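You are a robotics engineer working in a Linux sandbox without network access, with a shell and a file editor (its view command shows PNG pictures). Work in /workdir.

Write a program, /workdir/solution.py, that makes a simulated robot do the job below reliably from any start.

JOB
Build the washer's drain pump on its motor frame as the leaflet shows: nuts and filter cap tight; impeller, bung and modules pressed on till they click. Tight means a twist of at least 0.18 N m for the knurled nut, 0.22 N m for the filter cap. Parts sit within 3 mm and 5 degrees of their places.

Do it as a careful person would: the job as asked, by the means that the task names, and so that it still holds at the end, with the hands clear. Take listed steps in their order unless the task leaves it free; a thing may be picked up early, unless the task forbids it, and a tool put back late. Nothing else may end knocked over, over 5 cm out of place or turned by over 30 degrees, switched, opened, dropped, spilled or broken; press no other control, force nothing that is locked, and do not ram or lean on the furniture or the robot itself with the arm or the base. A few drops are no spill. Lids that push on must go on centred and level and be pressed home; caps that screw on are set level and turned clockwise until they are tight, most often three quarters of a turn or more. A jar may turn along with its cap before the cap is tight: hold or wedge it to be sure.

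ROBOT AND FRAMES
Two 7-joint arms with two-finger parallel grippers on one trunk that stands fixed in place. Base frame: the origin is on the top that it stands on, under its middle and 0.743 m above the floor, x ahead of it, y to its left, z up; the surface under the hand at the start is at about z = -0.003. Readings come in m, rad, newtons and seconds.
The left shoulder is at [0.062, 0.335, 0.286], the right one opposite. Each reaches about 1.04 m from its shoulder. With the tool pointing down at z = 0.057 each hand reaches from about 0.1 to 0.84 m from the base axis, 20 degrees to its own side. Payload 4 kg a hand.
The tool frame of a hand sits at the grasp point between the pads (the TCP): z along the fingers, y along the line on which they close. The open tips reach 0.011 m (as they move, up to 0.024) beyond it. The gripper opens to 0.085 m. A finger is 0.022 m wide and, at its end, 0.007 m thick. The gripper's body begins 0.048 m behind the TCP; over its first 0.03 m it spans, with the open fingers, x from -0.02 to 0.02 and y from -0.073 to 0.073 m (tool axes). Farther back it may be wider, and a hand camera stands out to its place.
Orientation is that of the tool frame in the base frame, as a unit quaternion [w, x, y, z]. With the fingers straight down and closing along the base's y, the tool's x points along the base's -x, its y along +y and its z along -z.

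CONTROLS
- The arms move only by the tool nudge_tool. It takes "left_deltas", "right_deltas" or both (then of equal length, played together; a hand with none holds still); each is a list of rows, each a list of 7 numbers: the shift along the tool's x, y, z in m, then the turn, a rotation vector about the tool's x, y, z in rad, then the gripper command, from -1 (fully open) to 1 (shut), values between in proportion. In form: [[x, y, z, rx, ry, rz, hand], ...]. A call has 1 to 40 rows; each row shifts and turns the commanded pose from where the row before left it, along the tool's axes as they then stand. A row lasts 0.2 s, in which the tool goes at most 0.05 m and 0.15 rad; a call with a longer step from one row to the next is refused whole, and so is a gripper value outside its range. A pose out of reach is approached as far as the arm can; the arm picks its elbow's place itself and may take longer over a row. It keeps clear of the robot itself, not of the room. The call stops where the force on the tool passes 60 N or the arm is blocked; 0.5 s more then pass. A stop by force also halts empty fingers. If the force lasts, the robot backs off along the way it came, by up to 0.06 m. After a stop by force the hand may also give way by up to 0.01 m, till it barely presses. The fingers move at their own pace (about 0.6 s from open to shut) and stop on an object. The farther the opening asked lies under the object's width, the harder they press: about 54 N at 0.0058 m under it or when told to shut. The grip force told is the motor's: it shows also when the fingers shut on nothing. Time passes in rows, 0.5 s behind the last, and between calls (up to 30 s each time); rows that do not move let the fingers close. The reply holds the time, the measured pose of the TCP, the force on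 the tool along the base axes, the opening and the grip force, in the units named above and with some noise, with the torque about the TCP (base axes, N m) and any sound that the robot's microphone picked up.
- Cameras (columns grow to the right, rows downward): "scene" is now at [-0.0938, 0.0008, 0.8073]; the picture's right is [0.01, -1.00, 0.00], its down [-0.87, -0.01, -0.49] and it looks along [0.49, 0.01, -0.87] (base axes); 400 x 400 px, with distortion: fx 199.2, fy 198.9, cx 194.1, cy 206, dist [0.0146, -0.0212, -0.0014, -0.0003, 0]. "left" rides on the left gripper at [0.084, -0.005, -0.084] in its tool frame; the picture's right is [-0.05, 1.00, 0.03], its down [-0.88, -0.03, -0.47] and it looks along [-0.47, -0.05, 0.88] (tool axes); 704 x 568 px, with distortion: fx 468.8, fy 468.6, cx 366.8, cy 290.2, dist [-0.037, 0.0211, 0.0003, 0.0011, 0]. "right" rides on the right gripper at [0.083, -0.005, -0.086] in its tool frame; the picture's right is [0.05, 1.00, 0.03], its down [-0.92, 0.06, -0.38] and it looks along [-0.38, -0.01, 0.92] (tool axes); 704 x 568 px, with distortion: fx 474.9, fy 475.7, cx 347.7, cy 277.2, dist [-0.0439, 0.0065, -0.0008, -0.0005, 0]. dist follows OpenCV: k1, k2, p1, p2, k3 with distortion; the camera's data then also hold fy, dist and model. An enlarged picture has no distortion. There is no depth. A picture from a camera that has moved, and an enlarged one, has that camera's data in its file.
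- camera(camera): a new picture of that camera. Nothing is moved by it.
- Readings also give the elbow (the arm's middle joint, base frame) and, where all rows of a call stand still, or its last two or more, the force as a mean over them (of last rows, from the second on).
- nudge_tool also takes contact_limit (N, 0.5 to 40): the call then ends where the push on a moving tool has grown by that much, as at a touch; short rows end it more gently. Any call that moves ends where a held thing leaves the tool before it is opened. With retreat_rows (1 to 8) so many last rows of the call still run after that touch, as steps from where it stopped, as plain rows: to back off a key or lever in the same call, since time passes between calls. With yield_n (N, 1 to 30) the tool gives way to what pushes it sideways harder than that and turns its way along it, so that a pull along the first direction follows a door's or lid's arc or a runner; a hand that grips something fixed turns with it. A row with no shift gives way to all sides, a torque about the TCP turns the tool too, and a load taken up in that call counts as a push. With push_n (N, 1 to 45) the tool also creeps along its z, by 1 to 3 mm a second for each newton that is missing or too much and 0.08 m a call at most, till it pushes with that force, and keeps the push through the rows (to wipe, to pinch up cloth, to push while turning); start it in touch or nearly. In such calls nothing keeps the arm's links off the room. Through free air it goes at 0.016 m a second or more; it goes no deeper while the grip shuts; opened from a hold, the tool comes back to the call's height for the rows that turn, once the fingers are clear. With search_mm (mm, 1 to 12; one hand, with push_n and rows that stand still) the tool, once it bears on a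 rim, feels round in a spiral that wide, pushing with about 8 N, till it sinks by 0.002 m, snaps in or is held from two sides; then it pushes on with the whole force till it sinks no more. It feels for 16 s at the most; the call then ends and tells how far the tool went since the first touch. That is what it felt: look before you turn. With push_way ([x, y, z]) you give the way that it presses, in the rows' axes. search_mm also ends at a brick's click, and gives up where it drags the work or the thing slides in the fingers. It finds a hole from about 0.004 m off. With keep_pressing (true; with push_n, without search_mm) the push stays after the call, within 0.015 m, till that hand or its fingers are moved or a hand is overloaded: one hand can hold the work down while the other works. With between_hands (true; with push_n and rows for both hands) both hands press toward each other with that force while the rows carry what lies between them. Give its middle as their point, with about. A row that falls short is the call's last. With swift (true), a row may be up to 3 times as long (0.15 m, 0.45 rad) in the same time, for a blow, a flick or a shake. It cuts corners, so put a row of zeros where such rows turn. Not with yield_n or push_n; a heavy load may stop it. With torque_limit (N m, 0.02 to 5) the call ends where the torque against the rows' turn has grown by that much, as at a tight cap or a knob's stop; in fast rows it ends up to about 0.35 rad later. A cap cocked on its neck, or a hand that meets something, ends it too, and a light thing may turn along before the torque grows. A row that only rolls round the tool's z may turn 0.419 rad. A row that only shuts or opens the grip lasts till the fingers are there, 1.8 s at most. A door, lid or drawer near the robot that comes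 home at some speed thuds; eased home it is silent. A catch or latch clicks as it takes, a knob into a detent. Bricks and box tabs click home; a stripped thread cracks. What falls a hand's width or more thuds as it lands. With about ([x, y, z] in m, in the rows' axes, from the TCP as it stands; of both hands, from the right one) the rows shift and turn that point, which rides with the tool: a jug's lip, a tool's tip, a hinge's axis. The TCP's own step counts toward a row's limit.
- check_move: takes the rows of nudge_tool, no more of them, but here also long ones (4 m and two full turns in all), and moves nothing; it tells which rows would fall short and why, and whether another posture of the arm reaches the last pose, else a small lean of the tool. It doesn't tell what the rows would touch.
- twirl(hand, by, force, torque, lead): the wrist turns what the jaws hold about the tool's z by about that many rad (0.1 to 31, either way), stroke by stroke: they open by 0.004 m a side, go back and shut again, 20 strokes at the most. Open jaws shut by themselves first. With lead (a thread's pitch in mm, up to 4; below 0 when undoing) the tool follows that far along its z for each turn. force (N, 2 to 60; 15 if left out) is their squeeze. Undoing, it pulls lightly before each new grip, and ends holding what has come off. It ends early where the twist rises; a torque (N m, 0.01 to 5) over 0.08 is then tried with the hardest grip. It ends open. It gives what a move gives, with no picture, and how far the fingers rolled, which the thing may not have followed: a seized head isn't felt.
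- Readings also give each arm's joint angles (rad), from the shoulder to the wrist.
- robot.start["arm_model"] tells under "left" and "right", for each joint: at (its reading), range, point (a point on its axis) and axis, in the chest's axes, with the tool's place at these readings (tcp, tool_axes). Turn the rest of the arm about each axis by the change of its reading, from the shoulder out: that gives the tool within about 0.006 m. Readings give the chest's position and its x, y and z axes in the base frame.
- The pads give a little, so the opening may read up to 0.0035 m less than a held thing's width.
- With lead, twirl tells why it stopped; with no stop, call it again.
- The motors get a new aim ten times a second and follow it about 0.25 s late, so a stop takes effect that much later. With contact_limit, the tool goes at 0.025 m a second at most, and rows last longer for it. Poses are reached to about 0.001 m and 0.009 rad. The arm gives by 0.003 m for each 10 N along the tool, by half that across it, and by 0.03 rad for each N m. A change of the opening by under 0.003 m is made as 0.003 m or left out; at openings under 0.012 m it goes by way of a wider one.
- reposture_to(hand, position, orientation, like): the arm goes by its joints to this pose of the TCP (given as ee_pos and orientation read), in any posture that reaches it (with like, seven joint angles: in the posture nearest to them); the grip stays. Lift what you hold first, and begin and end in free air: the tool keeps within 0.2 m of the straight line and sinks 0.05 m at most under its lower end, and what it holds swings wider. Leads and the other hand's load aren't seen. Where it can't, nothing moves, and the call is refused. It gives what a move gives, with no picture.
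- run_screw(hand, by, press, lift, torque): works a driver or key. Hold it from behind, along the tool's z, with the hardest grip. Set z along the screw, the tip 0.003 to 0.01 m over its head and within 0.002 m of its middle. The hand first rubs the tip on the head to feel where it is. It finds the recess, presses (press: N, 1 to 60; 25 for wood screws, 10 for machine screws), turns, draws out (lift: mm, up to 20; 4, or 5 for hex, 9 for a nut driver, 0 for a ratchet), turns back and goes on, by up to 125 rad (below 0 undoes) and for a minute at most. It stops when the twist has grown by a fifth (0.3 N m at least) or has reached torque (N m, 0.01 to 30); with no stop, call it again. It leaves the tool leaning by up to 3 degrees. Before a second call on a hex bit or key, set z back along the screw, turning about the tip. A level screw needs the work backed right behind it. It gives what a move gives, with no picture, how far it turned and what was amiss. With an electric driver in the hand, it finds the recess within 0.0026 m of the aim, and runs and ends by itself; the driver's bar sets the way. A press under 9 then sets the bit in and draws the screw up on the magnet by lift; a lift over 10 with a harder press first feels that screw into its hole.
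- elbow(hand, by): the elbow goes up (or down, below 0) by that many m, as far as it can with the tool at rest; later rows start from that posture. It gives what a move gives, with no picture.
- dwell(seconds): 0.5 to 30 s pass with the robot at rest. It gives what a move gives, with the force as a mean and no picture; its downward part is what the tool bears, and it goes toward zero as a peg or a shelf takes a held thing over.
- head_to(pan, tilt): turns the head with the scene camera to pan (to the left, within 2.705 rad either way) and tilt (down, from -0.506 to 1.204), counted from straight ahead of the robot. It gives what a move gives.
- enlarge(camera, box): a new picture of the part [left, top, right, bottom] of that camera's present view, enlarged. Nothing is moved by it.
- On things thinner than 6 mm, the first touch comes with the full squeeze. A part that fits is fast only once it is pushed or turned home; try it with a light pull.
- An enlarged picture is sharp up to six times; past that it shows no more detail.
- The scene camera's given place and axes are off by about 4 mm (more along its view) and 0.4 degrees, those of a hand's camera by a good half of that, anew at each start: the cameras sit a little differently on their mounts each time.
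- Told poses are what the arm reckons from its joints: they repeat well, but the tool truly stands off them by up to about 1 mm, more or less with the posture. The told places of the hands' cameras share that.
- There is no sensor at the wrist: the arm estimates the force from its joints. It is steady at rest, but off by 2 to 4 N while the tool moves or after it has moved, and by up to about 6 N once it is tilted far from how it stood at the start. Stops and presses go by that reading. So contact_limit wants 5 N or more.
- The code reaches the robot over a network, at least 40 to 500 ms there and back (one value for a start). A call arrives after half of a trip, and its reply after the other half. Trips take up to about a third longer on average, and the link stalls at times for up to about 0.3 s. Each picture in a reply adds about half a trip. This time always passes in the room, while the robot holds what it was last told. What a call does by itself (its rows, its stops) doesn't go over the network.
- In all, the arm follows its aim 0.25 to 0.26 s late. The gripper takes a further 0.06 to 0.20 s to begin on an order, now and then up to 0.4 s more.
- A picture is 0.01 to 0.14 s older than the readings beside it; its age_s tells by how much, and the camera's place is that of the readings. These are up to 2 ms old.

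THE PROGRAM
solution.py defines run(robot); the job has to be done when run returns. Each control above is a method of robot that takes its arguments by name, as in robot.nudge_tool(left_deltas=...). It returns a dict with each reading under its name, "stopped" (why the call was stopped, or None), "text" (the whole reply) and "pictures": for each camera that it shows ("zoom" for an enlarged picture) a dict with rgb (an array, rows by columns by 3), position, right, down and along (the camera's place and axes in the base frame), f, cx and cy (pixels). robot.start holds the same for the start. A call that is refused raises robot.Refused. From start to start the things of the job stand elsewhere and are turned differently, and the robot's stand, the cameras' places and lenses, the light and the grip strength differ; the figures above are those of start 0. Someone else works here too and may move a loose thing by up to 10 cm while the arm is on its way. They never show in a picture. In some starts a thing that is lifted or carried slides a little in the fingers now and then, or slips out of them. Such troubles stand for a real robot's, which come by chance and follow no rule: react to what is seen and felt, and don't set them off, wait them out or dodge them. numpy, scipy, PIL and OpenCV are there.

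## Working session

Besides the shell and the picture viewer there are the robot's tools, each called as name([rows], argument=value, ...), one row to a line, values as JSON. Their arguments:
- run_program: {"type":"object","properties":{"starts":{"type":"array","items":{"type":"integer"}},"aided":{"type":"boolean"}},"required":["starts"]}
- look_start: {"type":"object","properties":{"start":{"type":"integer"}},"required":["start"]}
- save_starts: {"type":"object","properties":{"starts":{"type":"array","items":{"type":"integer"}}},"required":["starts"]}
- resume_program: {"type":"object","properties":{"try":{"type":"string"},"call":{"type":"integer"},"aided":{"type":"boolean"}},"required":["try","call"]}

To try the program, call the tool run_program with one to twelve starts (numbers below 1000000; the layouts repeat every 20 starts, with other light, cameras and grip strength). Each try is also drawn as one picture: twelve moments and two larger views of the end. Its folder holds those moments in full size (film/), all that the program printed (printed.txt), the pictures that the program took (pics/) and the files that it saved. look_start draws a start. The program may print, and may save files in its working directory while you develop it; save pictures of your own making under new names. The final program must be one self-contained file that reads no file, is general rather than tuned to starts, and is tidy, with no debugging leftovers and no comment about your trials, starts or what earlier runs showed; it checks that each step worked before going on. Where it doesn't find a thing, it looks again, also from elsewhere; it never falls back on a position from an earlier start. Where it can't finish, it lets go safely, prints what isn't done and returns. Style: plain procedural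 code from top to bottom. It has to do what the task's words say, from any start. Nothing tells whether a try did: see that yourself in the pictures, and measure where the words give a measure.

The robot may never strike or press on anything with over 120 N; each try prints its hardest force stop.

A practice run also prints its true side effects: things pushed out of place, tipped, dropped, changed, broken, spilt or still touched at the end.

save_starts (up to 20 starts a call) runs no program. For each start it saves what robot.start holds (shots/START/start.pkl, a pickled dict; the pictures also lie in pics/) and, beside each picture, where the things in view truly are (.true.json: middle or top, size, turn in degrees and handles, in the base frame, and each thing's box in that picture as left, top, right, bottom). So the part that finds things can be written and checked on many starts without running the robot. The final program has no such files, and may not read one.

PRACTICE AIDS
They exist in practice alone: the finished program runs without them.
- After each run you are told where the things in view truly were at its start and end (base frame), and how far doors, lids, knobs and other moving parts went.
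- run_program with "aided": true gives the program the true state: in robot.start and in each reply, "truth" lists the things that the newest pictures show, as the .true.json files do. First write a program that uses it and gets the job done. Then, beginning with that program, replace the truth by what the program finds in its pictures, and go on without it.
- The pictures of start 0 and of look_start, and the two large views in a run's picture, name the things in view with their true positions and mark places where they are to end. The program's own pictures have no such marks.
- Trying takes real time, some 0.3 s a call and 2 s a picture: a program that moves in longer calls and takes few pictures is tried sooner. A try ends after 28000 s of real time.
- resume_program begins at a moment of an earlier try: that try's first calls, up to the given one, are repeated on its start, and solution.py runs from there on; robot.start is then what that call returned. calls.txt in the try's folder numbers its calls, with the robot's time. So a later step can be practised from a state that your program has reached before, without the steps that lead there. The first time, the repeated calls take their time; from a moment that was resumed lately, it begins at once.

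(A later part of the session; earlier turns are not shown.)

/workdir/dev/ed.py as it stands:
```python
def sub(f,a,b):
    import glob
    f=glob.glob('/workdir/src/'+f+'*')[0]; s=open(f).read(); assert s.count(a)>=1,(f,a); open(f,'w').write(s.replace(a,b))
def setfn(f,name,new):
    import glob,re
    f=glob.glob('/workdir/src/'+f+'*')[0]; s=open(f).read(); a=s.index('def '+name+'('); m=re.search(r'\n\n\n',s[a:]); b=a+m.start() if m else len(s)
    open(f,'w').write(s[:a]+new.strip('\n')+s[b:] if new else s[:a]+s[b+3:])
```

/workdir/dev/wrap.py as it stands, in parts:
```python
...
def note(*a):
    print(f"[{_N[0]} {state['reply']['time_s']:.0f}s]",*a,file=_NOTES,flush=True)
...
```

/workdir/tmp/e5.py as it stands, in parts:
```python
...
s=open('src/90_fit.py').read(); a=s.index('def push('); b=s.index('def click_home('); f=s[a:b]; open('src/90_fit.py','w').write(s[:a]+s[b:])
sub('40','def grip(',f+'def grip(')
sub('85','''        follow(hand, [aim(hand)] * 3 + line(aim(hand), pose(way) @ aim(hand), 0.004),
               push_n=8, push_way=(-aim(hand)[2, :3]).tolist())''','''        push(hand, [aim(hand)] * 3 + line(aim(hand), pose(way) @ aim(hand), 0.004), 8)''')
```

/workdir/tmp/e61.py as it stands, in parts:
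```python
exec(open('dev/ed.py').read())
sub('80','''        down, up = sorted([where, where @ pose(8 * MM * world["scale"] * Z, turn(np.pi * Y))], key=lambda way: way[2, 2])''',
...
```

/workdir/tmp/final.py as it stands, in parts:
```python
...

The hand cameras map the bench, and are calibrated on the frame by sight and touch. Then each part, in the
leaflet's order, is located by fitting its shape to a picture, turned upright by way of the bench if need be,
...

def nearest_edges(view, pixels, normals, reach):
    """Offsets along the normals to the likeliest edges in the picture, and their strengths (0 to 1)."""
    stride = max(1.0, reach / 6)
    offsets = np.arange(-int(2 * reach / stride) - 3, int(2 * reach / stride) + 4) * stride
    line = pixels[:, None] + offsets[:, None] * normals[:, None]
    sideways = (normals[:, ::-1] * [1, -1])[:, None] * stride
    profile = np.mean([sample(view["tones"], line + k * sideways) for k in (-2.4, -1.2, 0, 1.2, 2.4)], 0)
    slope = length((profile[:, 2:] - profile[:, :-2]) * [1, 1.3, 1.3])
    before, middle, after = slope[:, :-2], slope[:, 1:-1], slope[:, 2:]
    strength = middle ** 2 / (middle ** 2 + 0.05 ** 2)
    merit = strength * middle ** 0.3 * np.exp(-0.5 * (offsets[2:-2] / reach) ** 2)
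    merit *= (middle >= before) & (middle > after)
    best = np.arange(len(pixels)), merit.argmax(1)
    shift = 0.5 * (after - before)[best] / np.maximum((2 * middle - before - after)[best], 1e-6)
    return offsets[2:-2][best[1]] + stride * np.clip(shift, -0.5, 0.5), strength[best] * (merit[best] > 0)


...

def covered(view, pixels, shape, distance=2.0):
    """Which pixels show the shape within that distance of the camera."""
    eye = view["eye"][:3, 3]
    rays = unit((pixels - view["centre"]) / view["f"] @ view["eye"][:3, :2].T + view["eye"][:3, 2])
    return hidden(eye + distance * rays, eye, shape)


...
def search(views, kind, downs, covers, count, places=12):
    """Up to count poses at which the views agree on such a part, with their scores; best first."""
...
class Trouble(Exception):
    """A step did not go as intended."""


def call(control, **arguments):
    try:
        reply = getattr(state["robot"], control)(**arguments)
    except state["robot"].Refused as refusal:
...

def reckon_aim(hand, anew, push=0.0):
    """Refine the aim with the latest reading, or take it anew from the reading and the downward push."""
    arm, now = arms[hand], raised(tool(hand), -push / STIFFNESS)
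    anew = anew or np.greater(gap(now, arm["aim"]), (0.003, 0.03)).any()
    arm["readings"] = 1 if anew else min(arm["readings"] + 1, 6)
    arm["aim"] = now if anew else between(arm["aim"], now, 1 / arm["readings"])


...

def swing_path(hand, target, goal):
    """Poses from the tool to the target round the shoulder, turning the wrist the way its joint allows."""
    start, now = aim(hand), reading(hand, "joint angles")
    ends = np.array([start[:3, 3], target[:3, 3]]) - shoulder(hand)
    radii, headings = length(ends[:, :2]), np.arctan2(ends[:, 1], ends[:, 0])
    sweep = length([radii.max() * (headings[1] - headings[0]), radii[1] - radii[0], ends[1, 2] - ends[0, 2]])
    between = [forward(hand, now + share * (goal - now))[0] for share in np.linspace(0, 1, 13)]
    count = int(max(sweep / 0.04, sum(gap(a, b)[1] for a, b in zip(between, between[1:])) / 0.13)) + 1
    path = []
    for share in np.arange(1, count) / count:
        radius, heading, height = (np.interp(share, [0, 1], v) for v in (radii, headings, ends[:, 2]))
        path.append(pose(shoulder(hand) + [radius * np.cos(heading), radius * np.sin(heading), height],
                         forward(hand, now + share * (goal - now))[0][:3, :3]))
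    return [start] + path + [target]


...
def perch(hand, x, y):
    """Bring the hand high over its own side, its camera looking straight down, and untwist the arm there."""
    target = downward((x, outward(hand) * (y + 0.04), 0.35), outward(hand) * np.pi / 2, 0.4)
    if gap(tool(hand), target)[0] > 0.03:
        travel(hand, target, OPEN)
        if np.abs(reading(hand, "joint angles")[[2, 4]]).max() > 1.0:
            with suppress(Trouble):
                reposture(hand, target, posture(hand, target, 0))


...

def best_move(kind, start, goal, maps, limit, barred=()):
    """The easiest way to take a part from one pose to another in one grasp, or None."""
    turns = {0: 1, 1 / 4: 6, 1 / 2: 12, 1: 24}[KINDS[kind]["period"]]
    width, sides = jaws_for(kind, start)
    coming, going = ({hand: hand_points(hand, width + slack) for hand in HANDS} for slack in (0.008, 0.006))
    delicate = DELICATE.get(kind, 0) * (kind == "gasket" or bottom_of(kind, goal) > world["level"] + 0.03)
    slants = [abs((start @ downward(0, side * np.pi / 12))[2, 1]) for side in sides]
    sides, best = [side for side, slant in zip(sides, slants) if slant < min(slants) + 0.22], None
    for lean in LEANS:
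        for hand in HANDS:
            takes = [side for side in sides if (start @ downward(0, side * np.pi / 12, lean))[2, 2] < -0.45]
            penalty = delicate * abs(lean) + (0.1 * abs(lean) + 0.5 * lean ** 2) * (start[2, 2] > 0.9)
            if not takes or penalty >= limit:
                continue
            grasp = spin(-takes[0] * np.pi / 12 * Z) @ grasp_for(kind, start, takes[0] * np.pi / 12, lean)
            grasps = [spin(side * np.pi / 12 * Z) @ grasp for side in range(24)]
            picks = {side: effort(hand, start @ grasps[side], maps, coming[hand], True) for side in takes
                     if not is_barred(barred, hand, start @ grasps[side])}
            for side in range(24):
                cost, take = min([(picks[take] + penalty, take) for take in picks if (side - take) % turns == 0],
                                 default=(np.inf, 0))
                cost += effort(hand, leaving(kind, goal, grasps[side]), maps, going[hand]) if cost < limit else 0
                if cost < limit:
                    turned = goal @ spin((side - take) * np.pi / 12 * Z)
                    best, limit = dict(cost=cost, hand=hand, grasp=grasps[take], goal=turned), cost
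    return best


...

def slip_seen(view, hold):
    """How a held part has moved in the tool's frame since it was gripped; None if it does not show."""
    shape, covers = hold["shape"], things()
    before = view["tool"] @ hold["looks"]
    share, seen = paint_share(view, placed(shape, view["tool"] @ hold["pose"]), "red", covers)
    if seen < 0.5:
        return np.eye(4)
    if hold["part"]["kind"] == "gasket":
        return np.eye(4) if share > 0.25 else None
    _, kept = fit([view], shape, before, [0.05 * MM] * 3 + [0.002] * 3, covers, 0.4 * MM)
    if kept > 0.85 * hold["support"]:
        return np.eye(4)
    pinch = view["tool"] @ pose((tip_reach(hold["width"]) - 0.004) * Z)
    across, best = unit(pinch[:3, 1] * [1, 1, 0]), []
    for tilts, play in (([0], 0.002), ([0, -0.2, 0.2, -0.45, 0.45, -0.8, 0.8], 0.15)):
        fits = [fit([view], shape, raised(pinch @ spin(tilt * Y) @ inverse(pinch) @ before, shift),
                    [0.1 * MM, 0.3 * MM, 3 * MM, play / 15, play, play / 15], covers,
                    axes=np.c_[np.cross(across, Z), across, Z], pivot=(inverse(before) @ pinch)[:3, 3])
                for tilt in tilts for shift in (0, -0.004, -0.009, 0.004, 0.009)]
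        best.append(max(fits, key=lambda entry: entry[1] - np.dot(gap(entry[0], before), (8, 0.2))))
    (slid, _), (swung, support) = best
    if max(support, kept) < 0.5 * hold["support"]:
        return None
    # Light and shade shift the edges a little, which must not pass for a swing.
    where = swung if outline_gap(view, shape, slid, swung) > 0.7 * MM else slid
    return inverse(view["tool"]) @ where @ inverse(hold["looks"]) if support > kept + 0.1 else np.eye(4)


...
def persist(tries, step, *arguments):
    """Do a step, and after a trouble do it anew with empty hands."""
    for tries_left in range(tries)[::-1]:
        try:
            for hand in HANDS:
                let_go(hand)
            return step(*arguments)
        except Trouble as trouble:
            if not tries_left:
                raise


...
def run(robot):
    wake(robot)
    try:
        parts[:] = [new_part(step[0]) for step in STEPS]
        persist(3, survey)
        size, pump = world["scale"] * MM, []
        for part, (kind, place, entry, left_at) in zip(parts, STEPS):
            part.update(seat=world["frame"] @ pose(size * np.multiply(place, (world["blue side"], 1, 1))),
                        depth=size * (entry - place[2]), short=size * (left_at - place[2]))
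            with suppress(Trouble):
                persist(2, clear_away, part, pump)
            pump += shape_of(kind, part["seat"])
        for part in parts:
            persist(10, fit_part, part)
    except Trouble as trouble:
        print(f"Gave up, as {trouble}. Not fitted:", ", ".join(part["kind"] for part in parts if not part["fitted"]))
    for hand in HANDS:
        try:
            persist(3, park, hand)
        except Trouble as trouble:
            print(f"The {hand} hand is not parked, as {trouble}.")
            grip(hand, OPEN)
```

```bash
cd /workdir && cat > tmp/e62.py <<'E'
exec(open('dev/ed.py').read())
import re,glob
def rename(f,fn,a,b):
    f=glob.glob('/workdir/src/'+f+'*')[0]; s=open(f).read(); i=s.index('def '+fn+'('); j=s.index('\n\n\n',i)
    body=s[i:j]; m=re.search(r'""".*?"""',body,re.S); r=lambda t:re.sub(r'\b'+a+r'\b',b,t)
    body=r(body[:m.start()])+m[0]+r(body[m.end():])
    open(f,'w').write(s[:i]+body+s[j:])
rename('30','nearest_edges','line','probes'); rename('30','nearest_edges','shift','fraction')
rename('40','reckon_aim','push','force'); rename('40','swing_path','between','stages'); rename('40','swing_path','sweep','distance')
rename('60','calibrate','shift','offset'); rename('70','best_move','take','pick'); rename('85','slip_seen','shift','height')
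sub('40','''    """A step did not go as intended."""
''','''    """A step did not go as intended."""


# A step also fails where a picture gives numbers that nothing can be made of.
MISHAPS = (Trouble, ValueError, cv2.error)
''')
sub('90','''        except Trouble as trouble:
            note("!!!! TROUBLE", trouble)''','''        except MISHAPS:
            note("!!!! TROUBLE", *_failure())''')
sub('90','''            with suppress(Trouble):
                persist(2''','''            with suppress(*MISHAPS):
                persist(2''')
sub('90','''            persist(10, fit_part, part)
    except Trouble as trouble:''','''            persist(10, fit_part, part)
        print("All parts are fitted.")
    except MISHAPS as trouble:''')
sub('90','''        except Trouble as trouble:
            print(f"The {hand}''','''        except MISHAPS as trouble:
            print(f"The {hand}''')
E
python tmp/e62.py; cat >> dev/wrap.py <<'E'
def _failure():
    import sys,traceback
    e=sys.exc_info()[1]
    return [e] if isinstance(e,Trouble) else ['ERROR',repr(e),traceback.format_exc()]
E
./final tmp/final.py; diff <(cat tmp/src_045/*.py) <(cat src/*.py) | grep '^>' | grep -E "probes|fraction|force|stages|distance|offset|pick|height" | cut -c1-170; grep -n '.\{121,\}' tmp/final.py
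```

```text
>     probes = pixels[:, None] + offsets[:, None] * normals[:, None]
>     profile = np.mean([sample(view["tones"], probes + k * sideways) for k in (-2.4, -1.2, 0, 1.2, 2.4)], 0)
>     fraction = 0.5 * (after - before)[best] / np.maximum((2 * middle - before - after)[best], 1e-6)
>     return offsets[2:-2][best[1]] + stride * np.clip(fraction, -0.5, 0.5), strength[best] * (merit[best] > 0)
>     height = world["level"] - (corners(shape_of(kind)) @ axes[2]).min()
>     return pose([*(place - axes @ middle_of(kind))[:2], height], axes)
> def reckon_aim(hand, anew, force=0.0):
>     arm, now = arms[hand], raised(tool(hand), -force / STIFFNESS)
>     distance = length([radii.max() * (headings[1] - headings[0]), radii[1] - radii[0], ends[1, 2] - ends[0, 2]])
>     stages = [forward(hand, now + share * (goal - now))[0] for share in np.linspace(0, 1, 13)]
>     count = int(max(distance / 0.04, sum(gap(a, b)[1] for a, b in zip(stages, stages[1:])) / 0.13)) + 1
>         return [(hand, pose(offset, turn(twist)), pose(place) @ world["frame"] @ spin(tilt))
>                 for hand, (offset, twist, place, tilt) in zip(seen, x[1:].reshape(-1, 4, 3))]
>                 cost, pick = min([(picks[pick] + penalty, pick) for pick in picks if (side - pick) % turns == 0],
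>                     turned = goal @ spin((side - pick) * np.pi / 12 * Z)
>                     best, limit = dict(cost=cost, hand=hand, grasp=grasps[pick], goal=turned), cost
>         for yaw, distance, lean in product(yaws, distances, leans):
>             option = eye_on(hand, point, distance, yaw, lean)
>             views = views_round(place + (sunk + 0.01) * Z, distances)
>         fits = [fit([view], shape, raised(pinch @ spin(tilt * Y) @ inverse(pinch) @ before, height),
>                 for tilt in tilts for height in (0, -0.004, -0.009, 0.004, 0.009)]
>     # Light and shade height the edges a little, which must not pass for a swing.
>     place = apply(part["seat"], (height + tip_reach(opening)) * Z)
```

```bash
cd /workdir && sed -i 's/# Light and shade height the edges/# Light and shade shift the edges/' src/85_hold.py && grep -n "Light and shade" src/85_hold.py && ./final && sed -n '/^def persist/,/^# The leaflet/p;/^def run/,$p' solution.py
```

```text
104:    # Light and shade shift the edges a little, which must not pass for a swing.
def persist(tries, step, *arguments):
    """Do a step, and after a trouble do it anew with empty hands."""
    for tries_left in range(tries)[::-1]:
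        try:
            for hand in HANDS:
                let_go(hand)
            return step(*arguments)
        except MISHAPS:
            if not tries_left:
                raise


# The leaflet's steps. Per part, in mm on the frame: its seat, the height at which it meets its
def run(robot):
    wake(robot)
    try:
        parts[:] = [new_part(step[0]) for step in STEPS]
        persist(3, survey)
        size, pump = world["scale"] * MM, []
        for part, (kind, place, entry, left_at) in zip(parts, STEPS):
            part.update(seat=world["frame"] @ pose(size * np.multiply(place, (world["blue side"], 1, 1))),
                        depth=size * (entry - place[2]), short=size * (left_at - place[2]))
            with suppress(*MISHAPS):
                persist(2, clear_away, part, pump)
            pump += shape_of(kind, part["seat"])
        for part in parts:
            persist(10, fit_part, part)
        print("All parts are fitted.")
    except MISHAPS as trouble:
        print(f"Gave up, as {trouble}. Not fitted:", ", ".join(part["kind"] for part in parts if not part["fitted"]))
    for hand in HANDS:
        try:
            persist(3, park, hand)
        except MISHAPS as trouble:
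            print(f"The {hand} hand is not parked, as {trouble}.")
            grip(hand, OPEN)
```

run_program(starts=[111,112,113,114,115,116,117,118,119,120,123,125])

```text
start 111: the program ran to its end; ended at 1683 s after 725 calls; force stops 0; side effects: none; picture: runs/046_start111/film.png
truly, at the start (base frame, m): magnet rotor middle [0.444, -0.009, 0.029], turned -173.0 degrees; copper coil middle [0.306, 0.369, 0.011], turned 153.0 degrees; copper coil middle [0.347, -0.105, 0.011], turned -177.0 degrees; bearing plate middle [0.245, 0.198, 0.008], turned 166.0 degrees; shaft seal middle [0.495, -0.227, 0.003], turned 43.0 degrees; housing gasket middle [0.212, 0.45, 0.001]; pump housing middle [0.542, -0.063, 0.028], turned 21.0 degrees; rubber buffer middle [0.453, -0.151, 0.002], turned -92.0 degrees; rubber buffer middle [0.291, -0.062, 0.002], turned -80.0 degrees; lint filter middle [0.189, 0.08, 0.02], turned -84.0 degrees; impeller middle [0.325, 0.054, 0.005], turned -168.0 degrees; knurled nut middle [0.511, -0.284, 0.005], turned 130.0 degrees; knurled nut middle [0.542, 0.04, 0.005], turned -175.0 degrees; filter cap middle [0.606, -0.183, 0.018], turned 55.0 degrees; drain bung middle [0.257, 0.269, 0.007], turned -151.0 degrees; cut-out module middle [0.465, 0.357, 0.005], turned -54.0 degrees
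truly, at the end (base frame, m): magnet rotor middle [0.451, 0.14, 0.052], turned -136.0 degrees; copper coil middle [0.455, 0.112, 0.035], turned 7.0 degrees; copper coil middle [0.448, 0.169, 0.035], turned -83.0 degrees; bearing plate middle [0.451, 0.14, 0.063], turned 97.0 degrees; housing gasket middle [0.452, 0.138, 0.064]; pump housing middle [0.451, 0.14, 0.098], turned -83.0 degrees; rubber buffer middle [0.459, 0.077, 0.078], turned -98.0 degrees; rubber buffer middle [0.444, 0.204, 0.078], turned -69.0 degrees; impeller middle [0.451, 0.14, 0.081], turned -82.0 degrees; knurled nut middle [0.459, 0.076, 0.09], turned 146.0 degrees; knurled nut middle [0.444, 0.204, 0.09], turned 175.0 degrees; filter cap middle [0.451, 0.14, 0.137], turned 73.0 degrees; drain bung middle [0.408, 0.135, 0.097], turned 51.0 degrees; cut-out module middle [0.393, 0.173, 0.031], turned 96.0 degrees; capacitor module middle [0.403, 0.095, 0.03], turned 97.0 degrees; drain hose pack middle [0.257, 0.658, 0.027], turned -86.0 degrees
All parts are fitted.

start 112: the program ran to its end; ended at 1964 s after 835 calls; force stops 0; side effects: none; picture: runs/046_start112/film.png
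truly, at the start (base frame, m): magnet rotor middle [0.283, -0.22, 0.029], turned 10.0 degrees; copper coil middle [0.227, -0.075, 0.011], turned 73.0 degrees; copper coil middle [0.346, 0.003, 0.011], turned 64.0 degrees; bearing plate middle [0.325, 0.392, 0.008], turned 89.0 degrees; shaft seal middle [0.314, -0.165, 0.003], turned -57.0 degrees; housing gasket middle [0.54, 0.383, 0.001]; pump housing middle [0.519, -0.158, 0.028], turned -102.0 degrees; rubber buffer middle [0.359, -0.074, 0.002], turned -148.0 degrees; rubber buffer middle [0.34, 0.204, 0.002], turned 132.0 degrees; lint filter middle [0.434, -0.373, 0.019], turned -100.0 degrees; impeller middle [0.334, 0.132, 0.004], turned 73.0 degrees; knurled nut middle [0.39, -0.354, 0.005], turned -85.0 degrees; knurled nut middle [0.221, 0.098, 0.005], turned 109.0 degrees; filter cap middle [0.395, 0.191, 0.018], turned -176.0 degrees; drain bung middle [0.565, -0.373, 0.006], turned -2.0 degrees; cut-out module middle [0.65, -0.18, 0.005], turned 74.0 degrees
truly, at the end (base frame, m): magnet rotor middle [0.466, 0.031, 0.052], turned -7.0 degrees; copper coil middle [0.468, 0.002, 0.035], turned 95.0 degrees; copper coil middle [0.463, 0.061, 0.035], turned 95.0 degrees; bearing plate middle [0.466, 0.032, 0.063], turned 95.0 degrees; housing gasket middle [0.466, 0.033, 0.064]; pump housing middle [0.466, 0.032, 0.099], turned -85.0 degrees; rubber buffer middle [0.461, 0.096, 0.079], turned -159.0 degrees; rubber buffer middle [0.471, -0.033, 0.079], turned 173.0 degrees; impeller middle [0.466, 0.031, 0.081], turned 5.0 degrees; knurled nut middle [0.461, 0.096, 0.09], turned -177.0 degrees; knurled nut middle [0.471, -0.033, 0.09], turned -74.0 degrees; filter cap middle [0.467, 0.032, 0.138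], turned 113.0 degrees; drain bung middle [0.422, 0.028, 0.097], turned 48.0 degrees; cut-out module middle [0.409, 0.066, 0.03], turned 94.0 degrees; capacitor module middle [0.416, -0.012, 0.031], turned 95.0 degrees; drain hose pack middle [0.281, 0.567, 0.028], turned -85.0 degrees
All parts are fitted.

start 113: the program ran to its end; ended at 1745 s after 841 calls; force stops 0; side effects: none; picture: runs/046_start113/film.png
truly, at the start (base frame, m): magnet rotor middle [0.583, 0.395, 0.023], turned 163.0 degrees; copper coil middle [0.389, -0.17, 0.006], turned -44.0 degrees; copper coil middle [0.343, 0.173, 0.006], turned 5.0 degrees; bearing plate middle [0.327, 0.507, 0.003], turned -71.0 degrees; shaft seal middle [0.575, -0.262, -0.002], turned 69.0 degrees; housing gasket middle [0.461, 0.351, -0.004]; pump housing middle [0.616, -0.153, 0.022], turned 164.0 degrees; rubber buffer middle [0.377, 0.35, -0.003], turned -51.0 degrees; lint filter middle [0.508, -0.017, 0.014], turned -48.0 degrees; knurled nut middle [0.312, -0.064, 0.0], turned -9.0 degrees; knurled nut middle [0.391, 0.123, 0.0], turned 124.0 degrees; filter cap middle [0.308, -0.193, 0.013], turned -176.0 degrees; drain bung middle [0.446, 0.542, 0.001], turned -168.0 degrees; cut-out module middle [0.193, -0.145, 0.0], turned -46.0 degrees; capacitor module middle [0.402, -0.113, 0.0], turned -77.0 degrees; ribbed rest middle [0.513, 0.494, -0.001], turned -90.0 degrees
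truly, at the end (base frame, m): magnet rotor middle [0.486, 0.151, 0.046], turned 75.0 degrees; copper coil middle [0.488, 0.123, 0.029], turned 2.0 degrees; copper coil middle [0.486, 0.179, 0.029], turned -89.0 degrees; bearing plate middle [0.487, 0.151, 0.056], turned -89.0 degrees; housing gasket middle [0.485, 0.151, 0.057]; pump housing middle [0.487, 0.152, 0.091], turned -88.0 degrees; rubber buffer middle [0.485, 0.214, 0.072], turned -105.0 degrees; knurled nut middle [0.485, 0.214, 0.083], turned -123.0 degrees; filter cap middle [0.487, 0.152, 0.129], turned -168.0 degrees; drain bung middle [0.444, 0.15, 0.089], turned -14.0 degrees; drain hose pack middle [0.316, 0.689, 0.022], turned -95.0 degrees; drive belt pack middle [0.372, -0.388, 0.022], turned -76.0 degrees; ribbed rest middle [0.513, 0.494, -0.001], turned -90.0 degrees
All parts are fitted.

start 114: the program ran to its end; ended at 2127 s after 883 calls; force stops 0; side effects: none; picture: runs/046_start114/film.png
truly, at the start (base frame, m): magnet rotor middle [0.222, 0.161, 0.025], turned -130.0 degrees; copper coil middle [0.293, 0.123, 0.008], turned -132.0 degrees; copper coil middle [0.628, 0.346, 0.008], turned 91.0 degrees; bearing plate middle [0.42, 0.216, 0.011], turned 89.0 degrees; shaft seal middle [0.357, 0.03, -0.001], turned -12.0 degrees; housing gasket middle [0.31, 0.465, -0.002]; pump housing middle [0.462, -0.125, 0.024], turned -167.0 degrees; rubber buffer middle [0.463, 0.392, -0.001], turned -26.0 degrees; rubber buffer middle [0.423, -0.334, -0.001], turned 4.0 degrees; lint filter middle [0.26, -0.309, 0.016], turned -78.0 degrees; impeller middle [0.412, -0.252, 0.001], turned 166.0 degrees; knurled nut middle [0.581, -0.219, 0.001], turned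 156.0 degrees; knurled nut middle [0.187, -0.177, 0.001], turned -176.0 degrees; filter cap middle [0.506, -0.277, 0.014], turned -177.0 degrees; drain bung middle [0.556, 0.069, 0.003], turned 23.0 degrees; cut-out module middle [0.309, -0.043, 0.001], turned -109.0 degrees
truly, at the end (base frame, m): copper coil middle [0.482, 0.048, 0.031], turned -94.0 degrees; copper coil middle [0.486, 0.105, 0.031], turned -4.0 degrees; bearing plate middle [0.484, 0.076, 0.058], turned 86.0 degrees; shaft seal middle [0.484, 0.076, 0.061], turned 12.0 degrees; housing gasket middle [0.482, 0.075, 0.059]; pump housing middle [0.484, 0.077, 0.093], turned -94.0 degrees; rubber buffer middle [0.488, 0.14, 0.073], turned -78.0 degrees; knurled nut middle [0.488, 0.139, 0.085], turned 8.0 degrees; knurled nut middle [0.479, 0.013, 0.085], turned 52.0 degrees; filter cap middle [0.484, 0.077, 0.131], turned 8.0 degrees; drain bung middle [0.441, 0.08, 0.091], turned -87.0 degrees; cut-out module middle [0.434, 0.118, 0.026], turned 86.0 degrees; capacitor module middle [0.428, 0.042, 0.026], turned 86.0 degrees; drain hose pack middle [0.4, 0.574, 0.024], turned -139.0 degrees; drive belt pack middle [0.325, -0.459, 0.024], turned 85.0 degrees
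All parts are fitted.

start 115: the program ran to its end; ended at 1881 s after 874 calls; force stops 0; side effects: none; picture: runs/046_start115/film.png
truly, at the start (base frame, m): magnet rotor middle [0.254, -0.36, 0.03], turned 141.0 degrees; copper coil middle [0.475, 0.053, 0.012], turned -38.0 degrees; copper coil middle [0.555, 0.149, 0.012], turned -3.0 degrees; bearing plate middle [0.329, -0.046, 0.014], turned 51.0 degrees; shaft seal middle [0.601, -0.387, 0.004], turned -89.0 degrees; housing gasket middle [0.192, 0.067, 0.002]; pump housing middle [0.486, -0.324, 0.029], turned -98.0 degrees; rubber buffer middle [0.273, -0.18, 0.003], turned -23.0 degrees; rubber buffer middle [0.356, -0.171, 0.003], turned 94.0 degrees; lint filter middle [0.547, -0.093, 0.021], turned -91.0 degrees; impeller middle [0.549, 0.282, 0.006], turned 18.0 degrees; knurled nut middle [0.384, -0.244, 0.006], turned 89.0 degrees; knurled nut middle [0.328, 0.192, 0.006], turned -176.0 degrees; filter cap middle [0.481, -0.473, 0.019], turned 23.0 degrees; drain bung middle [0.616, -0.473, 0.007], turned 16.0 degrees; cut-out module middle [0.534, -0.205, 0.006], turned -168.0 degrees
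truly, at the end (base frame, m): copper coil middle [0.462, -0.057, 0.036], turned 1.0 degrees; copper coil middle [0.462, -0.115, 0.036], turned -90.0 degrees; bearing plate middle [0.462, -0.087, 0.064], turned 90.0 degrees; housing gasket middle [0.461, -0.086, 0.065]; pump housing middle [0.462, -0.086, 0.1], turned -89.0 degrees; lint filter middle [0.462, -0.085, 0.12], turned 164.0 degrees; impeller middle [0.462, -0.087, 0.082], turned 1.0 degrees; filter cap middle [0.462, -0.086, 0.139], turned 80.0 degrees; drain bung middle [0.418, -0.087, 0.098], turned 106.0 degrees; cut-out module middle [0.407, -0.048, 0.031], turned 90.0 degrees; drive belt pack middle [0.299, -0.627, 0.027], turned -92.0 degrees; drain hose pack middle [0.34, 0.392, 0.027], turned -81.0 degrees; wall bracket pack middle [0.334, 0.868, 0.027], turned -91.0 degrees; inlet valve pack middle [0.575, -0.611, 0.039], turned -78.0 degrees
All parts are fitted.

start 116: the program ran to its end; ended at 1679 s after 738 calls; force stops 0; side effects: none; picture: runs/046_start116/film.png
truly, at the start (base frame, m): magnet rotor middle [0.314, 0.534, 0.024], turned -131.0 degrees; copper coil middle [0.106, 0.009, 0.007], turned 49.0 degrees; copper coil middle [0.274, 0.5, 0.007], turned -130.0 degrees; bearing plate middle [0.584, 0.428, 0.003], turned 120.0 degrees; shaft seal middle [0.381, -0.167, -0.002], turned -98.0 degrees; housing gasket middle [0.341, 0.372, -0.004]; pump housing middle [0.455, -0.04, 0.023], turned -80.0 degrees; rubber buffer middle [0.461, 0.551, -0.003], turned 92.0 degrees; rubber buffer middle [0.284, 0.255, -0.003], turned -120.0 degrees; lint filter middle [0.475, -0.223, 0.015], turned -92.0 degrees; impeller middle [0.339, 0.251, 0.0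], turned 152.0 degrees; knurled nut middle [0.271, 0.083, 0.0], turned 112.0 degrees; knurled nut middle [0.407, -0.294, 0.0], turned -100.0 degrees; filter cap middle [0.318, 0.158, 0.013], turned -102.0 degrees; drain bung middle [0.293, -0.125, 0.002], turned 42.0 degrees; cut-out module middle [0.246, 0.181, 0.0], turned -112.0 degrees
truly, at the end (base frame, m): copper coil middle [0.437, 0.12, 0.03], turned 85.0 degrees; copper coil middle [0.443, 0.177, 0.03], turned 84.0 degrees; bearing plate middle [0.44, 0.148, 0.057], turned 85.0 degrees; housing gasket middle [0.44, 0.15, 0.058]; pump housing middle [0.44, 0.148, 0.093], turned -96.0 degrees; rubber buffer middle [0.447, 0.212, 0.073], turned 88.0 degrees; impeller middle [0.44, 0.148, 0.075], turned 175.0 degrees; knurled nut middle [0.434, 0.085, 0.084], turned 87.0 degrees; knurled nut middle [0.446, 0.212, 0.084], turned -50.0 degrees; filter cap middle [0.44, 0.148, 0.131], turned 110.0 degrees; drain bung middle [0.397, 0.152, 0.091], turned 171.0 degrees; cut-out module middle [0.391, 0.192, 0.026], turned 84.0 degrees; capacitor module middle [0.384, 0.114, 0.026], turned 87.0 degrees; drive belt pack middle [0.258, -0.351, 0.093], turned -135.0 degrees; drain hose pack middle [0.372, 0.702, 0.024], turned -93.0 degrees
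All parts are fitted.

start 117: the program ran to its end; ended at 1871 s after 740 calls; force stops 0; side effects: none; picture: runs/046_start117/film.png
truly, at the start (base frame, m): magnet rotor middle [0.302, 0.157, 0.026], turned -80.0 degrees; copper coil middle [0.367, -0.005, 0.009], turned 103.0 degrees; copper coil middle [0.461, -0.267, 0.009], turned -124.0 degrees; bearing plate middle [0.368, 0.275, 0.006], turned 165.0 degrees; shaft seal middle [0.287, -0.271, 0.001], turned -32.0 degrees; housing gasket middle [0.227, 0.547, -0.001]; pump housing middle [0.531, -0.11, 0.025], turned -132.0 degrees; rubber buffer middle [0.574, 0.017, 0.0], turned 160.0 degrees; rubber buffer middle [0.369, 0.044, 0.0], turned 81.0 degrees; lint filter middle [0.325, -0.12, 0.017], turned -3.0 degrees; impeller middle [0.308, 0.111, 0.002], turned -61.0 degrees; knurled nut middle [0.302, -0.051, 0.003], turned 92.0 degrees; knurled nut middle [0.52, 0.252, 0.003], turned -126.0 degrees; filter cap middle [0.267, 0.367, 0.016], turned 128.0 degrees; drain bung middle [0.517, 0.02, 0.004], turned 54.0 degrees; cut-out module middle [0.37, -0.209, 0.003], turned 160.0 degrees
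truly, at the end (base frame, m): magnet rotor middle [0.489, 0.131, 0.048], turned -39.0 degrees; copper coil middle [0.489, 0.103, 0.031], turned 180.0 degrees; copper coil middle [0.49, 0.159, 0.031], turned -91.0 degrees; bearing plate middle [0.489, 0.131, 0.058], turned 89.0 degrees; housing gasket middle [0.487, 0.13, 0.059]; pump housing middle [0.49, 0.132, 0.092], turned -90.0 degrees; rubber buffer middle [0.491, 0.192, 0.073], turned 158.0 degrees; rubber buffer middle [0.489, 0.07, 0.073], turned 66.0 degrees; lint filter middle [0.49, 0.131, 0.111], turned 29.0 degrees; impeller middle [0.489, 0.131, 0.075], turned 0.0 degrees; knurled nut middle [0.489, 0.069, 0.084], turned 97.0 degrees; knurled nut middle [0.49, 0.193, 0.084], turned 104.0 degrees; filter cap middle [0.49, 0.132, 0.129], turned 46.0 degrees; drain bung middle [0.448, 0.132, 0.09], turned -34.0 degrees; cut-out module middle [0.439, 0.169, 0.027], turned 89.0 degrees; capacitor module middle [0.438, 0.094, 0.027], turned 89.0 degrees
All parts are fitted.

start 118: the program ran to its end; ended at 1511 s after 742 calls; force stops 0; side effects: none; picture: runs/046_start118/film.png
truly, at the start (base frame, m): magnet rotor middle [0.289, 0.182, 0.025], turned 138.0 degrees; copper coil middle [0.582, -0.059, 0.008], turned -172.0 degrees; copper coil middle [0.18, -0.122, 0.008], turned -178.0 degrees; bearing plate middle [0.304, 0.266, 0.005], turned -5.0 degrees; housing gasket middle [0.478, 0.308, -0.001]; pump housing middle [0.45, -0.089, 0.024], turned -88.0 degrees; rubber buffer middle [0.424, -0.276, -0.001], turned -132.0 degrees; rubber buffer middle [0.356, 0.036, -0.001], turned -128.0 degrees; lint filter middle [0.321, 0.337, 0.016], turned -129.0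 degrees; impeller middle [0.527, 0.447, 0.002], turned 123.0 degrees; knurled nut middle [0.542, 0.177, 0.002], turned 112.0 degrees; knurled nut middle [0.337, -0.085, 0.002], turned 98.0 degrees; filter cap middle [0.619, -0.165, 0.015], turned 153.0 degrees; drain bung middle [0.626, 0.471, 0.004], turned -88.0 degrees; cut-out module middle [0.265, 0.006, 0.002], turned 177.0 degrees; capacitor module middle [0.256, 0.345, 0.002], turned 165.0 degrees
truly, at the end (base frame, m): magnet rotor middle [0.453, 0.151, 0.047], turned 167.0 degrees; copper coil middle [0.456, 0.124, 0.031], turned -175.0 degrees; copper coil middle [0.45, 0.178, 0.031], turned -175.0 degrees; bearing plate middle [0.453, 0.151, 0.057], turned -84.0 degrees; housing gasket middle [0.453, 0.152, 0.058]; pump housing middle [0.453, 0.151, 0.091], turned -84.0 degrees; rubber buffer middle [0.459, 0.09, 0.072], turned -131.0 degrees; lint filter middle [0.454, 0.151, 0.11], turned -157.0 degrees; impeller middle [0.453, 0.151, 0.074], turned 95.0 degrees; knurled nut middle [0.459, 0.09, 0.083], turned -68.0 degrees; knurled nut middle [0.447, 0.212, 0.083], turned 44.0 degrees; filter cap middle [0.453, 0.151, 0.127], turned 117.0 degrees; drain bung middle [0.722, 0.489, 0.004], turned -82.0 degrees; cut-out module middle [0.398, 0.183, 0.026], turned 96.0 degrees; capacitor module middle [0.406, 0.109, 0.026], turned 95.0 degrees; drain hose pack middle [0.303, 0.646, 0.023], turned -83.0 degrees
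Gave up, as stopped in row 2 (left hand): the arm was blocked (hand on something outside); the commanded pose is now the measured one. Not fitted: bung

start 119: the program ran to its end; ended at 1702 s after 743 calls; force stops 0; side effects: none; picture: runs/046_start119/film.png
truly, at the start (base frame, m): magnet rotor middle [0.362, -0.061, 0.024], turned 70.0 degrees; copper coil middle [0.519, 0.18, 0.007], turned 139.0 degrees; copper coil middle [0.238, -0.325, 0.007], turned 94.0 degrees; bearing plate middle [0.334, 0.196, 0.003], turned 75.0 degrees; shaft seal middle [0.234, -0.175, -0.001], turned -38.0 degrees; housing gasket middle [0.301, 0.055, -0.003]; pump housing middle [0.5, -0.234, 0.023], turned 102.0 degrees; rubber buffer middle [0.515, -0.348, -0.002], turned -148.0 degrees; rubber buffer middle [0.25, -0.065, -0.002], turned -119.0 degrees; lint filter middle [0.201, -0.052, 0.015], turned -62.0 degrees; impeller middle [0.343, 0.442, 0.0], turned -160.0 degrees; knurled nut middle [0.335, -0.124, 0.001], turned -48.0 degrees; knurled nut middle [0.566, -0.082, 0.001], turned -75.0 degrees; filter cap middle [0.452, 0.335, 0.013], turned -165.0 degrees; drain bung middle [0.43, 0.121, 0.002], turned -110.0 degrees; cut-out module middle [0.289, -0.08, 0.001], turned 92.0 degrees
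truly, at the end (base frame, m): magnet rotor middle [0.479, 0.01, 0.046], turned 88.0 degrees; copper coil middle [0.482, 0.038, 0.029], turned 85.0 degrees; copper coil middle [0.477, -0.018, 0.029], turned -5.0 degrees; bearing plate middle [0.479, 0.01, 0.056], turned 85.0 degrees; housing gasket middle [0.477, 0.011, 0.057]; pump housing middle [0.479, 0.01, 0.091], turned -94.0 degrees; rubber buffer middle [0.485, 0.072, 0.071], turned -154.0 degrees; impeller middle [0.479, 0.01, 0.074], turned -95.0 degrees; knurled nut middle [0.484, 0.072, 0.083], turned -93.0 degrees; knurled nut middle [0.474, -0.052, 0.083], turned 4.0 degrees; filter cap middle [0.479, 0.01, 0.128], turned 171.0 degrees; drain bung middle [0.437, 0.013, 0.089], turned -21.0 degrees; cut-out module middle [0.431, 0.052, 0.025], turned 86.0 degrees; capacitor module middle [0.424, -0.023, 0.025], turned 85.0 degrees; drive belt pack middle [0.311, -0.5, 0.025], turned -99.0 degrees; drain hose pack middle [0.423, 0.525, 0.025], turned -129.0 degrees
All parts are fitted.

start 120: the program ran to its end; ended at 1983 s after 1000 calls; force stops 0; side effects: none; picture: runs/046_start120/film.png
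truly, at the start (base frame, m): magnet rotor middle [0.549, 0.143, 0.029], turned -99.0 degrees; copper coil middle [0.515, -0.181, 0.011], turned 139.0 degrees; copper coil middle [0.634, -0.453, 0.011], turned 159.0 degrees; bearing plate middle [0.255, 0.31, 0.008], turned -104.0 degrees; shaft seal middle [0.437, -0.479, 0.003], turned -131.0 degrees; housing gasket middle [0.351, 0.165, 0.001]; pump housing middle [0.342, -0.029, 0.028], turned -139.0 degrees; rubber buffer middle [0.442, 0.163, 0.002], turned 29.0 degrees; rubber buffer middle [0.296, -0.331, 0.002], turned -78.0 degrees; lint filter middle [0.35, -0.299, 0.019], turned 68.0 degrees; impeller middle [0.352, -0.165, 0.004], turned 74.0 degrees; knurled nut middle [0.204, 0.179, 0.005], turned -17.0 degrees; knurled nut middle [0.548, -0.154, 0.005], turned 23.0 degrees; filter cap middle [0.433, -0.202, 0.018], turned -67.0 degrees; drain bung middle [0.377, 0.076, 0.006], turned 44.0 degrees; cut-out module middle [0.434, -0.27, 0.005], turned -12.0 degrees
truly, at the end (base frame, m): magnet rotor middle [0.484, -0.043, 0.052], turned -152.0 degrees; copper coil middle [0.484, -0.014, 0.035], turned -179.0 degrees; copper coil middle [0.485, -0.073, 0.035], turned -179.0 degrees; bearing plate middle [0.485, -0.043, 0.063], turned -89.0 degrees; housing gasket middle [0.485, -0.044, 0.064]; pump housing middle [0.484, -0.043, 0.099], turned -89.0 degrees; rubber buffer middle [0.486, -0.108, 0.079], turned -11.0 degrees; impeller middle [0.484, -0.043, 0.081], turned 1.0 degrees; knurled nut middle [0.484, 0.022, 0.09], turned -23.0 degrees; filter cap middle [0.484, -0.043, 0.138], turned -2.0 degrees; drain bung middle [0.44, -0.044, 0.097], turned -134.0 degrees; drive belt pack middle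 [0.372, -0.59, 0.026], turned -90.0 degrees; drain hose pack middle [0.357, 0.5, 0.026], turned -87.0 degrees; wall bracket pack middle [0.352, 0.91, 0.072], turned -172.0 degrees
All parts are fitted.

start 123: the program ran to its end; ended at 2278 s after 962 calls; force stops 0; side effects: none; picture: runs/046_start123/film.png
truly, at the start (base frame, m): magnet rotor middle [0.343, 0.491, 0.025], turned 40.0 degrees; copper coil middle [0.234, 0.131, 0.009], turned 176.0 degrees; copper coil middle [0.318, 0.33, 0.009], turned 52.0 degrees; bearing plate middle [0.266, 0.232, 0.005], turned 174.0 degrees; shaft seal middle [0.344, -0.245, 0.001], turned -55.0 degrees; housing gasket middle [0.345, 0.546, -0.001]; pump housing middle [0.421, -0.089, 0.024], turned -99.0 degrees; rubber buffer middle [0.292, 0.158, 0.0], turned 173.0 degrees; rubber buffer middle [0.525, 0.168, 0.0], turned 169.0 degrees; lint filter middle [0.514, 0.319, 0.017], turned 80.0 degrees; impeller middle [0.36, 0.407, 0.002], turned -133.0 degrees; knurled nut middle [0.554, 0.409, 0.003], turned -16.0 degrees; filter cap middle [0.479, -0.217, 0.015], turned 33.0 degrees; drain bung middle [0.325, 0.049, 0.004], turned -137.0 degrees; cut-out module middle [0.484, 0.056, 0.003], turned 164.0 degrees; capacitor module middle [0.506, 0.249, 0.003], turned 167.0 degrees
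truly, at the end (base frame, m): magnet rotor middle [0.434, 0.173, 0.048], turned -64.0 degrees; copper coil middle [0.432, 0.146, 0.031], turned 176.0 degrees; copper coil middle [0.435, 0.201, 0.031], turned 85.0 degrees; bearing plate middle [0.434, 0.173, 0.057], turned 87.0 degrees; housing gasket middle [0.434, 0.174, 0.058]; pump housing middle [0.434, 0.174, 0.091], turned -93.0 degrees; rubber buffer middle [0.431, 0.113, 0.072], turned 170.0 degrees; rubber buffer middle [0.437, 0.234, 0.072], turned 116.0 degrees; lint filter middle [0.433, 0.174, 0.11], turned 59.0 degrees; impeller middle [0.434, 0.173, 0.075], turned 177.0 degrees; knurled nut middle [0.437, 0.234, 0.083], turned 136.0 degrees; filter cap middle [0.434, 0.174, 0.128], turned 21.0 degrees; drain bung middle [0.393, 0.176, 0.09], turned -54.0 degrees; cut-out module middle [0.385, 0.213, 0.026], turned 86.0 degrees; capacitor module middle [0.381, 0.139, 0.026], turned 86.0 degrees; drain hose pack middle [0.311, 0.689, 0.027], turned -52.0 degrees
All parts are fitted.

start 125: the program ran to its end; ended at 1968 s after 811 calls; force stops 0; side effects: none; picture: runs/046_start125/film.png
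truly, at the start (base frame, m): magnet rotor middle [0.304, -0.404, 0.024], turned -23.0 degrees; copper coil middle [0.336, -0.073, 0.006], turned -33.0 degrees; copper coil middle [0.229, -0.514, 0.006], turned -146.0 degrees; bearing plate middle [0.591, 0.231, 0.011], turned -17.0 degrees; housing gasket middle [0.135, -0.06, -0.004]; pump housing middle [0.443, -0.368, 0.023], turned -90.0 degrees; rubber buffer middle [0.325, -0.281, -0.003], turned 166.0 degrees; lint filter middle [0.441, 0.037, 0.015], turned 160.0 degrees; impeller middle [0.515, 0.07, 0.0], turned 121.0 degrees; knurled nut middle [0.241, -0.415, 0.0], turned -75.0 degrees; knurled nut middle [0.207, -0.189, 0.0], turned -160.0 degrees; filter cap middle [0.32, -0.162, 0.013], turned -124.0 degrees; drain bung middle [0.538, -0.099, 0.002], turned 2.0 degrees; cut-out module middle [0.236, -0.1, 0.0], turned -20.0 degrees; capacitor module middle [0.585, -0.42, 0.0], turned -148.0 degrees; leaflet middle [0.682, -0.129, 0.121], turned -97.0 degrees
truly, at the end (base frame, m): copper coil middle [0.465, -0.137, 0.03], turned -93.0 degrees; copper coil middle [0.468, -0.079, 0.03], turned 177.0 degrees; bearing plate middle [0.466, -0.108, 0.057], turned 87.0 degrees; housing gasket middle [0.465, -0.108, 0.058]; pump housing middle [0.466, -0.108, 0.092], turned -93.0 degrees; lint filter middle [0.467, -0.107, 0.112], turned 141.0 degrees; impeller middle [0.465, -0.109, 0.075], turned 87.0 degrees; filter cap middle [0.466, -0.108, 0.13], turned 11.0 degrees; drain bung middle [0.423, -0.105, 0.09], turned 151.0 degrees; drive belt pack middle [0.34, -0.634, 0.024], turned -86.0 degrees; drain hose pack middle [0.356, 0.43, 0.024], turned -107.0 degrees; inlet valve pack middle [0.576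, -0.66, 0.073], turned -158.0 degrees; wall bracket pack middle [0.398, 0.852, 0.024], turned -94.0 degrees
All parts are fitted.
```

```bash
cd /workdir; tail -75 runs/046_start118/calls.txt | tr '\n' ';'; ls runs/046_start118/pics | tail -24 | tr '\n' ' '; cat runs/046_start118/printed.txt
```

```text
668 1409.5 s nudge_tool;669 1411.3 s nudge_tool;670 1413.0 s nudge_tool;671 1414.0 s nudge_tool;672 1415.4 s nudge_tool;673 1417.8 s nudge_tool;674 1417.8 s enlarge;675 1418.1 s enlarge;676 1419.6 s nudge_tool;677 1419.7 s check_move;678 1426.8 s nudge_tool;679 1427.8 s nudge_tool;680 1428.0 s check_move;681 1431.5 s nudge_tool;682 1432.5 s nudge_tool;683 1432.6 s enlarge;684 1432.8 s enlarge;685 1434.5 s nudge_tool;686 1434.6 s check_move;687 1442.0 s nudge_tool;688 1443.2 s nudge_tool;689 1443.2 s enlarge;690 1444.4 s nudge_tool;691 1447.5 s nudge_tool;692 1448.5 s nudge_tool;693 1448.6 s enlarge;694 1449.7 s nudge_tool;695 1451.2 s nudge_tool;696 1452.7 s nudge_tool;697 1452.7 s check_move;698 1460.3 s nudge_tool;699 1461.3 s nudge_tool;700 1461.3 s enlarge;701 1462.5 s nudge_tool;702 1462.6 s check_move;703 1466.0 s nudge_tool;704 1466.0 s enlarge;705 1466.3 s check_move;706 1469.7 s nudge_tool;707 1469.8 s enlarge;708 1471.2 s check_move;709 1477.4 s nudge_tool;710 1478.8 s nudge_tool;711 1478.9 s check_move;712 1480.5 s nudge_tool;713 1481.7 s nudge_tool;714 1482.8 s reposture_to;715 1483.9 s nudge_tool;716 1484.3 s check_move;717 1485.8 s nudge_tool;718 1486.1 s check_move;719 1487.1 s nudge_tool;720 1488.0 s nudge_tool;721 1489.1 s reposture_to;722 1490.3 s nudge_tool;723 1490.6 s check_move;724 1492.0 s nudge_tool;725 1492.3 s check_move;726 1493.3 s nudge_tool;727 1494.3 s nudge_tool;728 1495.4 s reposture_to;729 1496.5 s nudge_tool;730 1496.8 s check_move;731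 1498.3 s nudge_tool;732 1498.6 s check_move;733 1499.6 s nudge_tool;734 1500.6 s nudge_tool;735 1501.6 s reposture_to;736 1502.7 s nudge_tool;737 1503.0 s check_move;738 1504.5 s nudge_tool;739 1504.7 s check_move;740 1508.5 s nudge_tool;741 1509.4 s nudge_tool;742 1510.8 s reposture_to;712_zoom.json 712_zoom.png 713_zoom.json 713_zoom.png 717_zoom.json 717_zoom.png 726_zoom.json 726_zoom.png 727_zoom.json 727_zoom.png 735_zoom.json 735_zoom.png 736_zoom.json 736_zoom.png 741_zoom.json 741_zoom.png 745_zoom.json 745_zoom.png 753_zoom.json 753_zoom.png 757_zoom.json 757_zoom.png 760_zoom.json 760_zoom.png Gave up, as stopped in row 2 (left hand): the arm was blocked (hand on something outside); the commanded pose is now the measured one. Not fitted: bung
```

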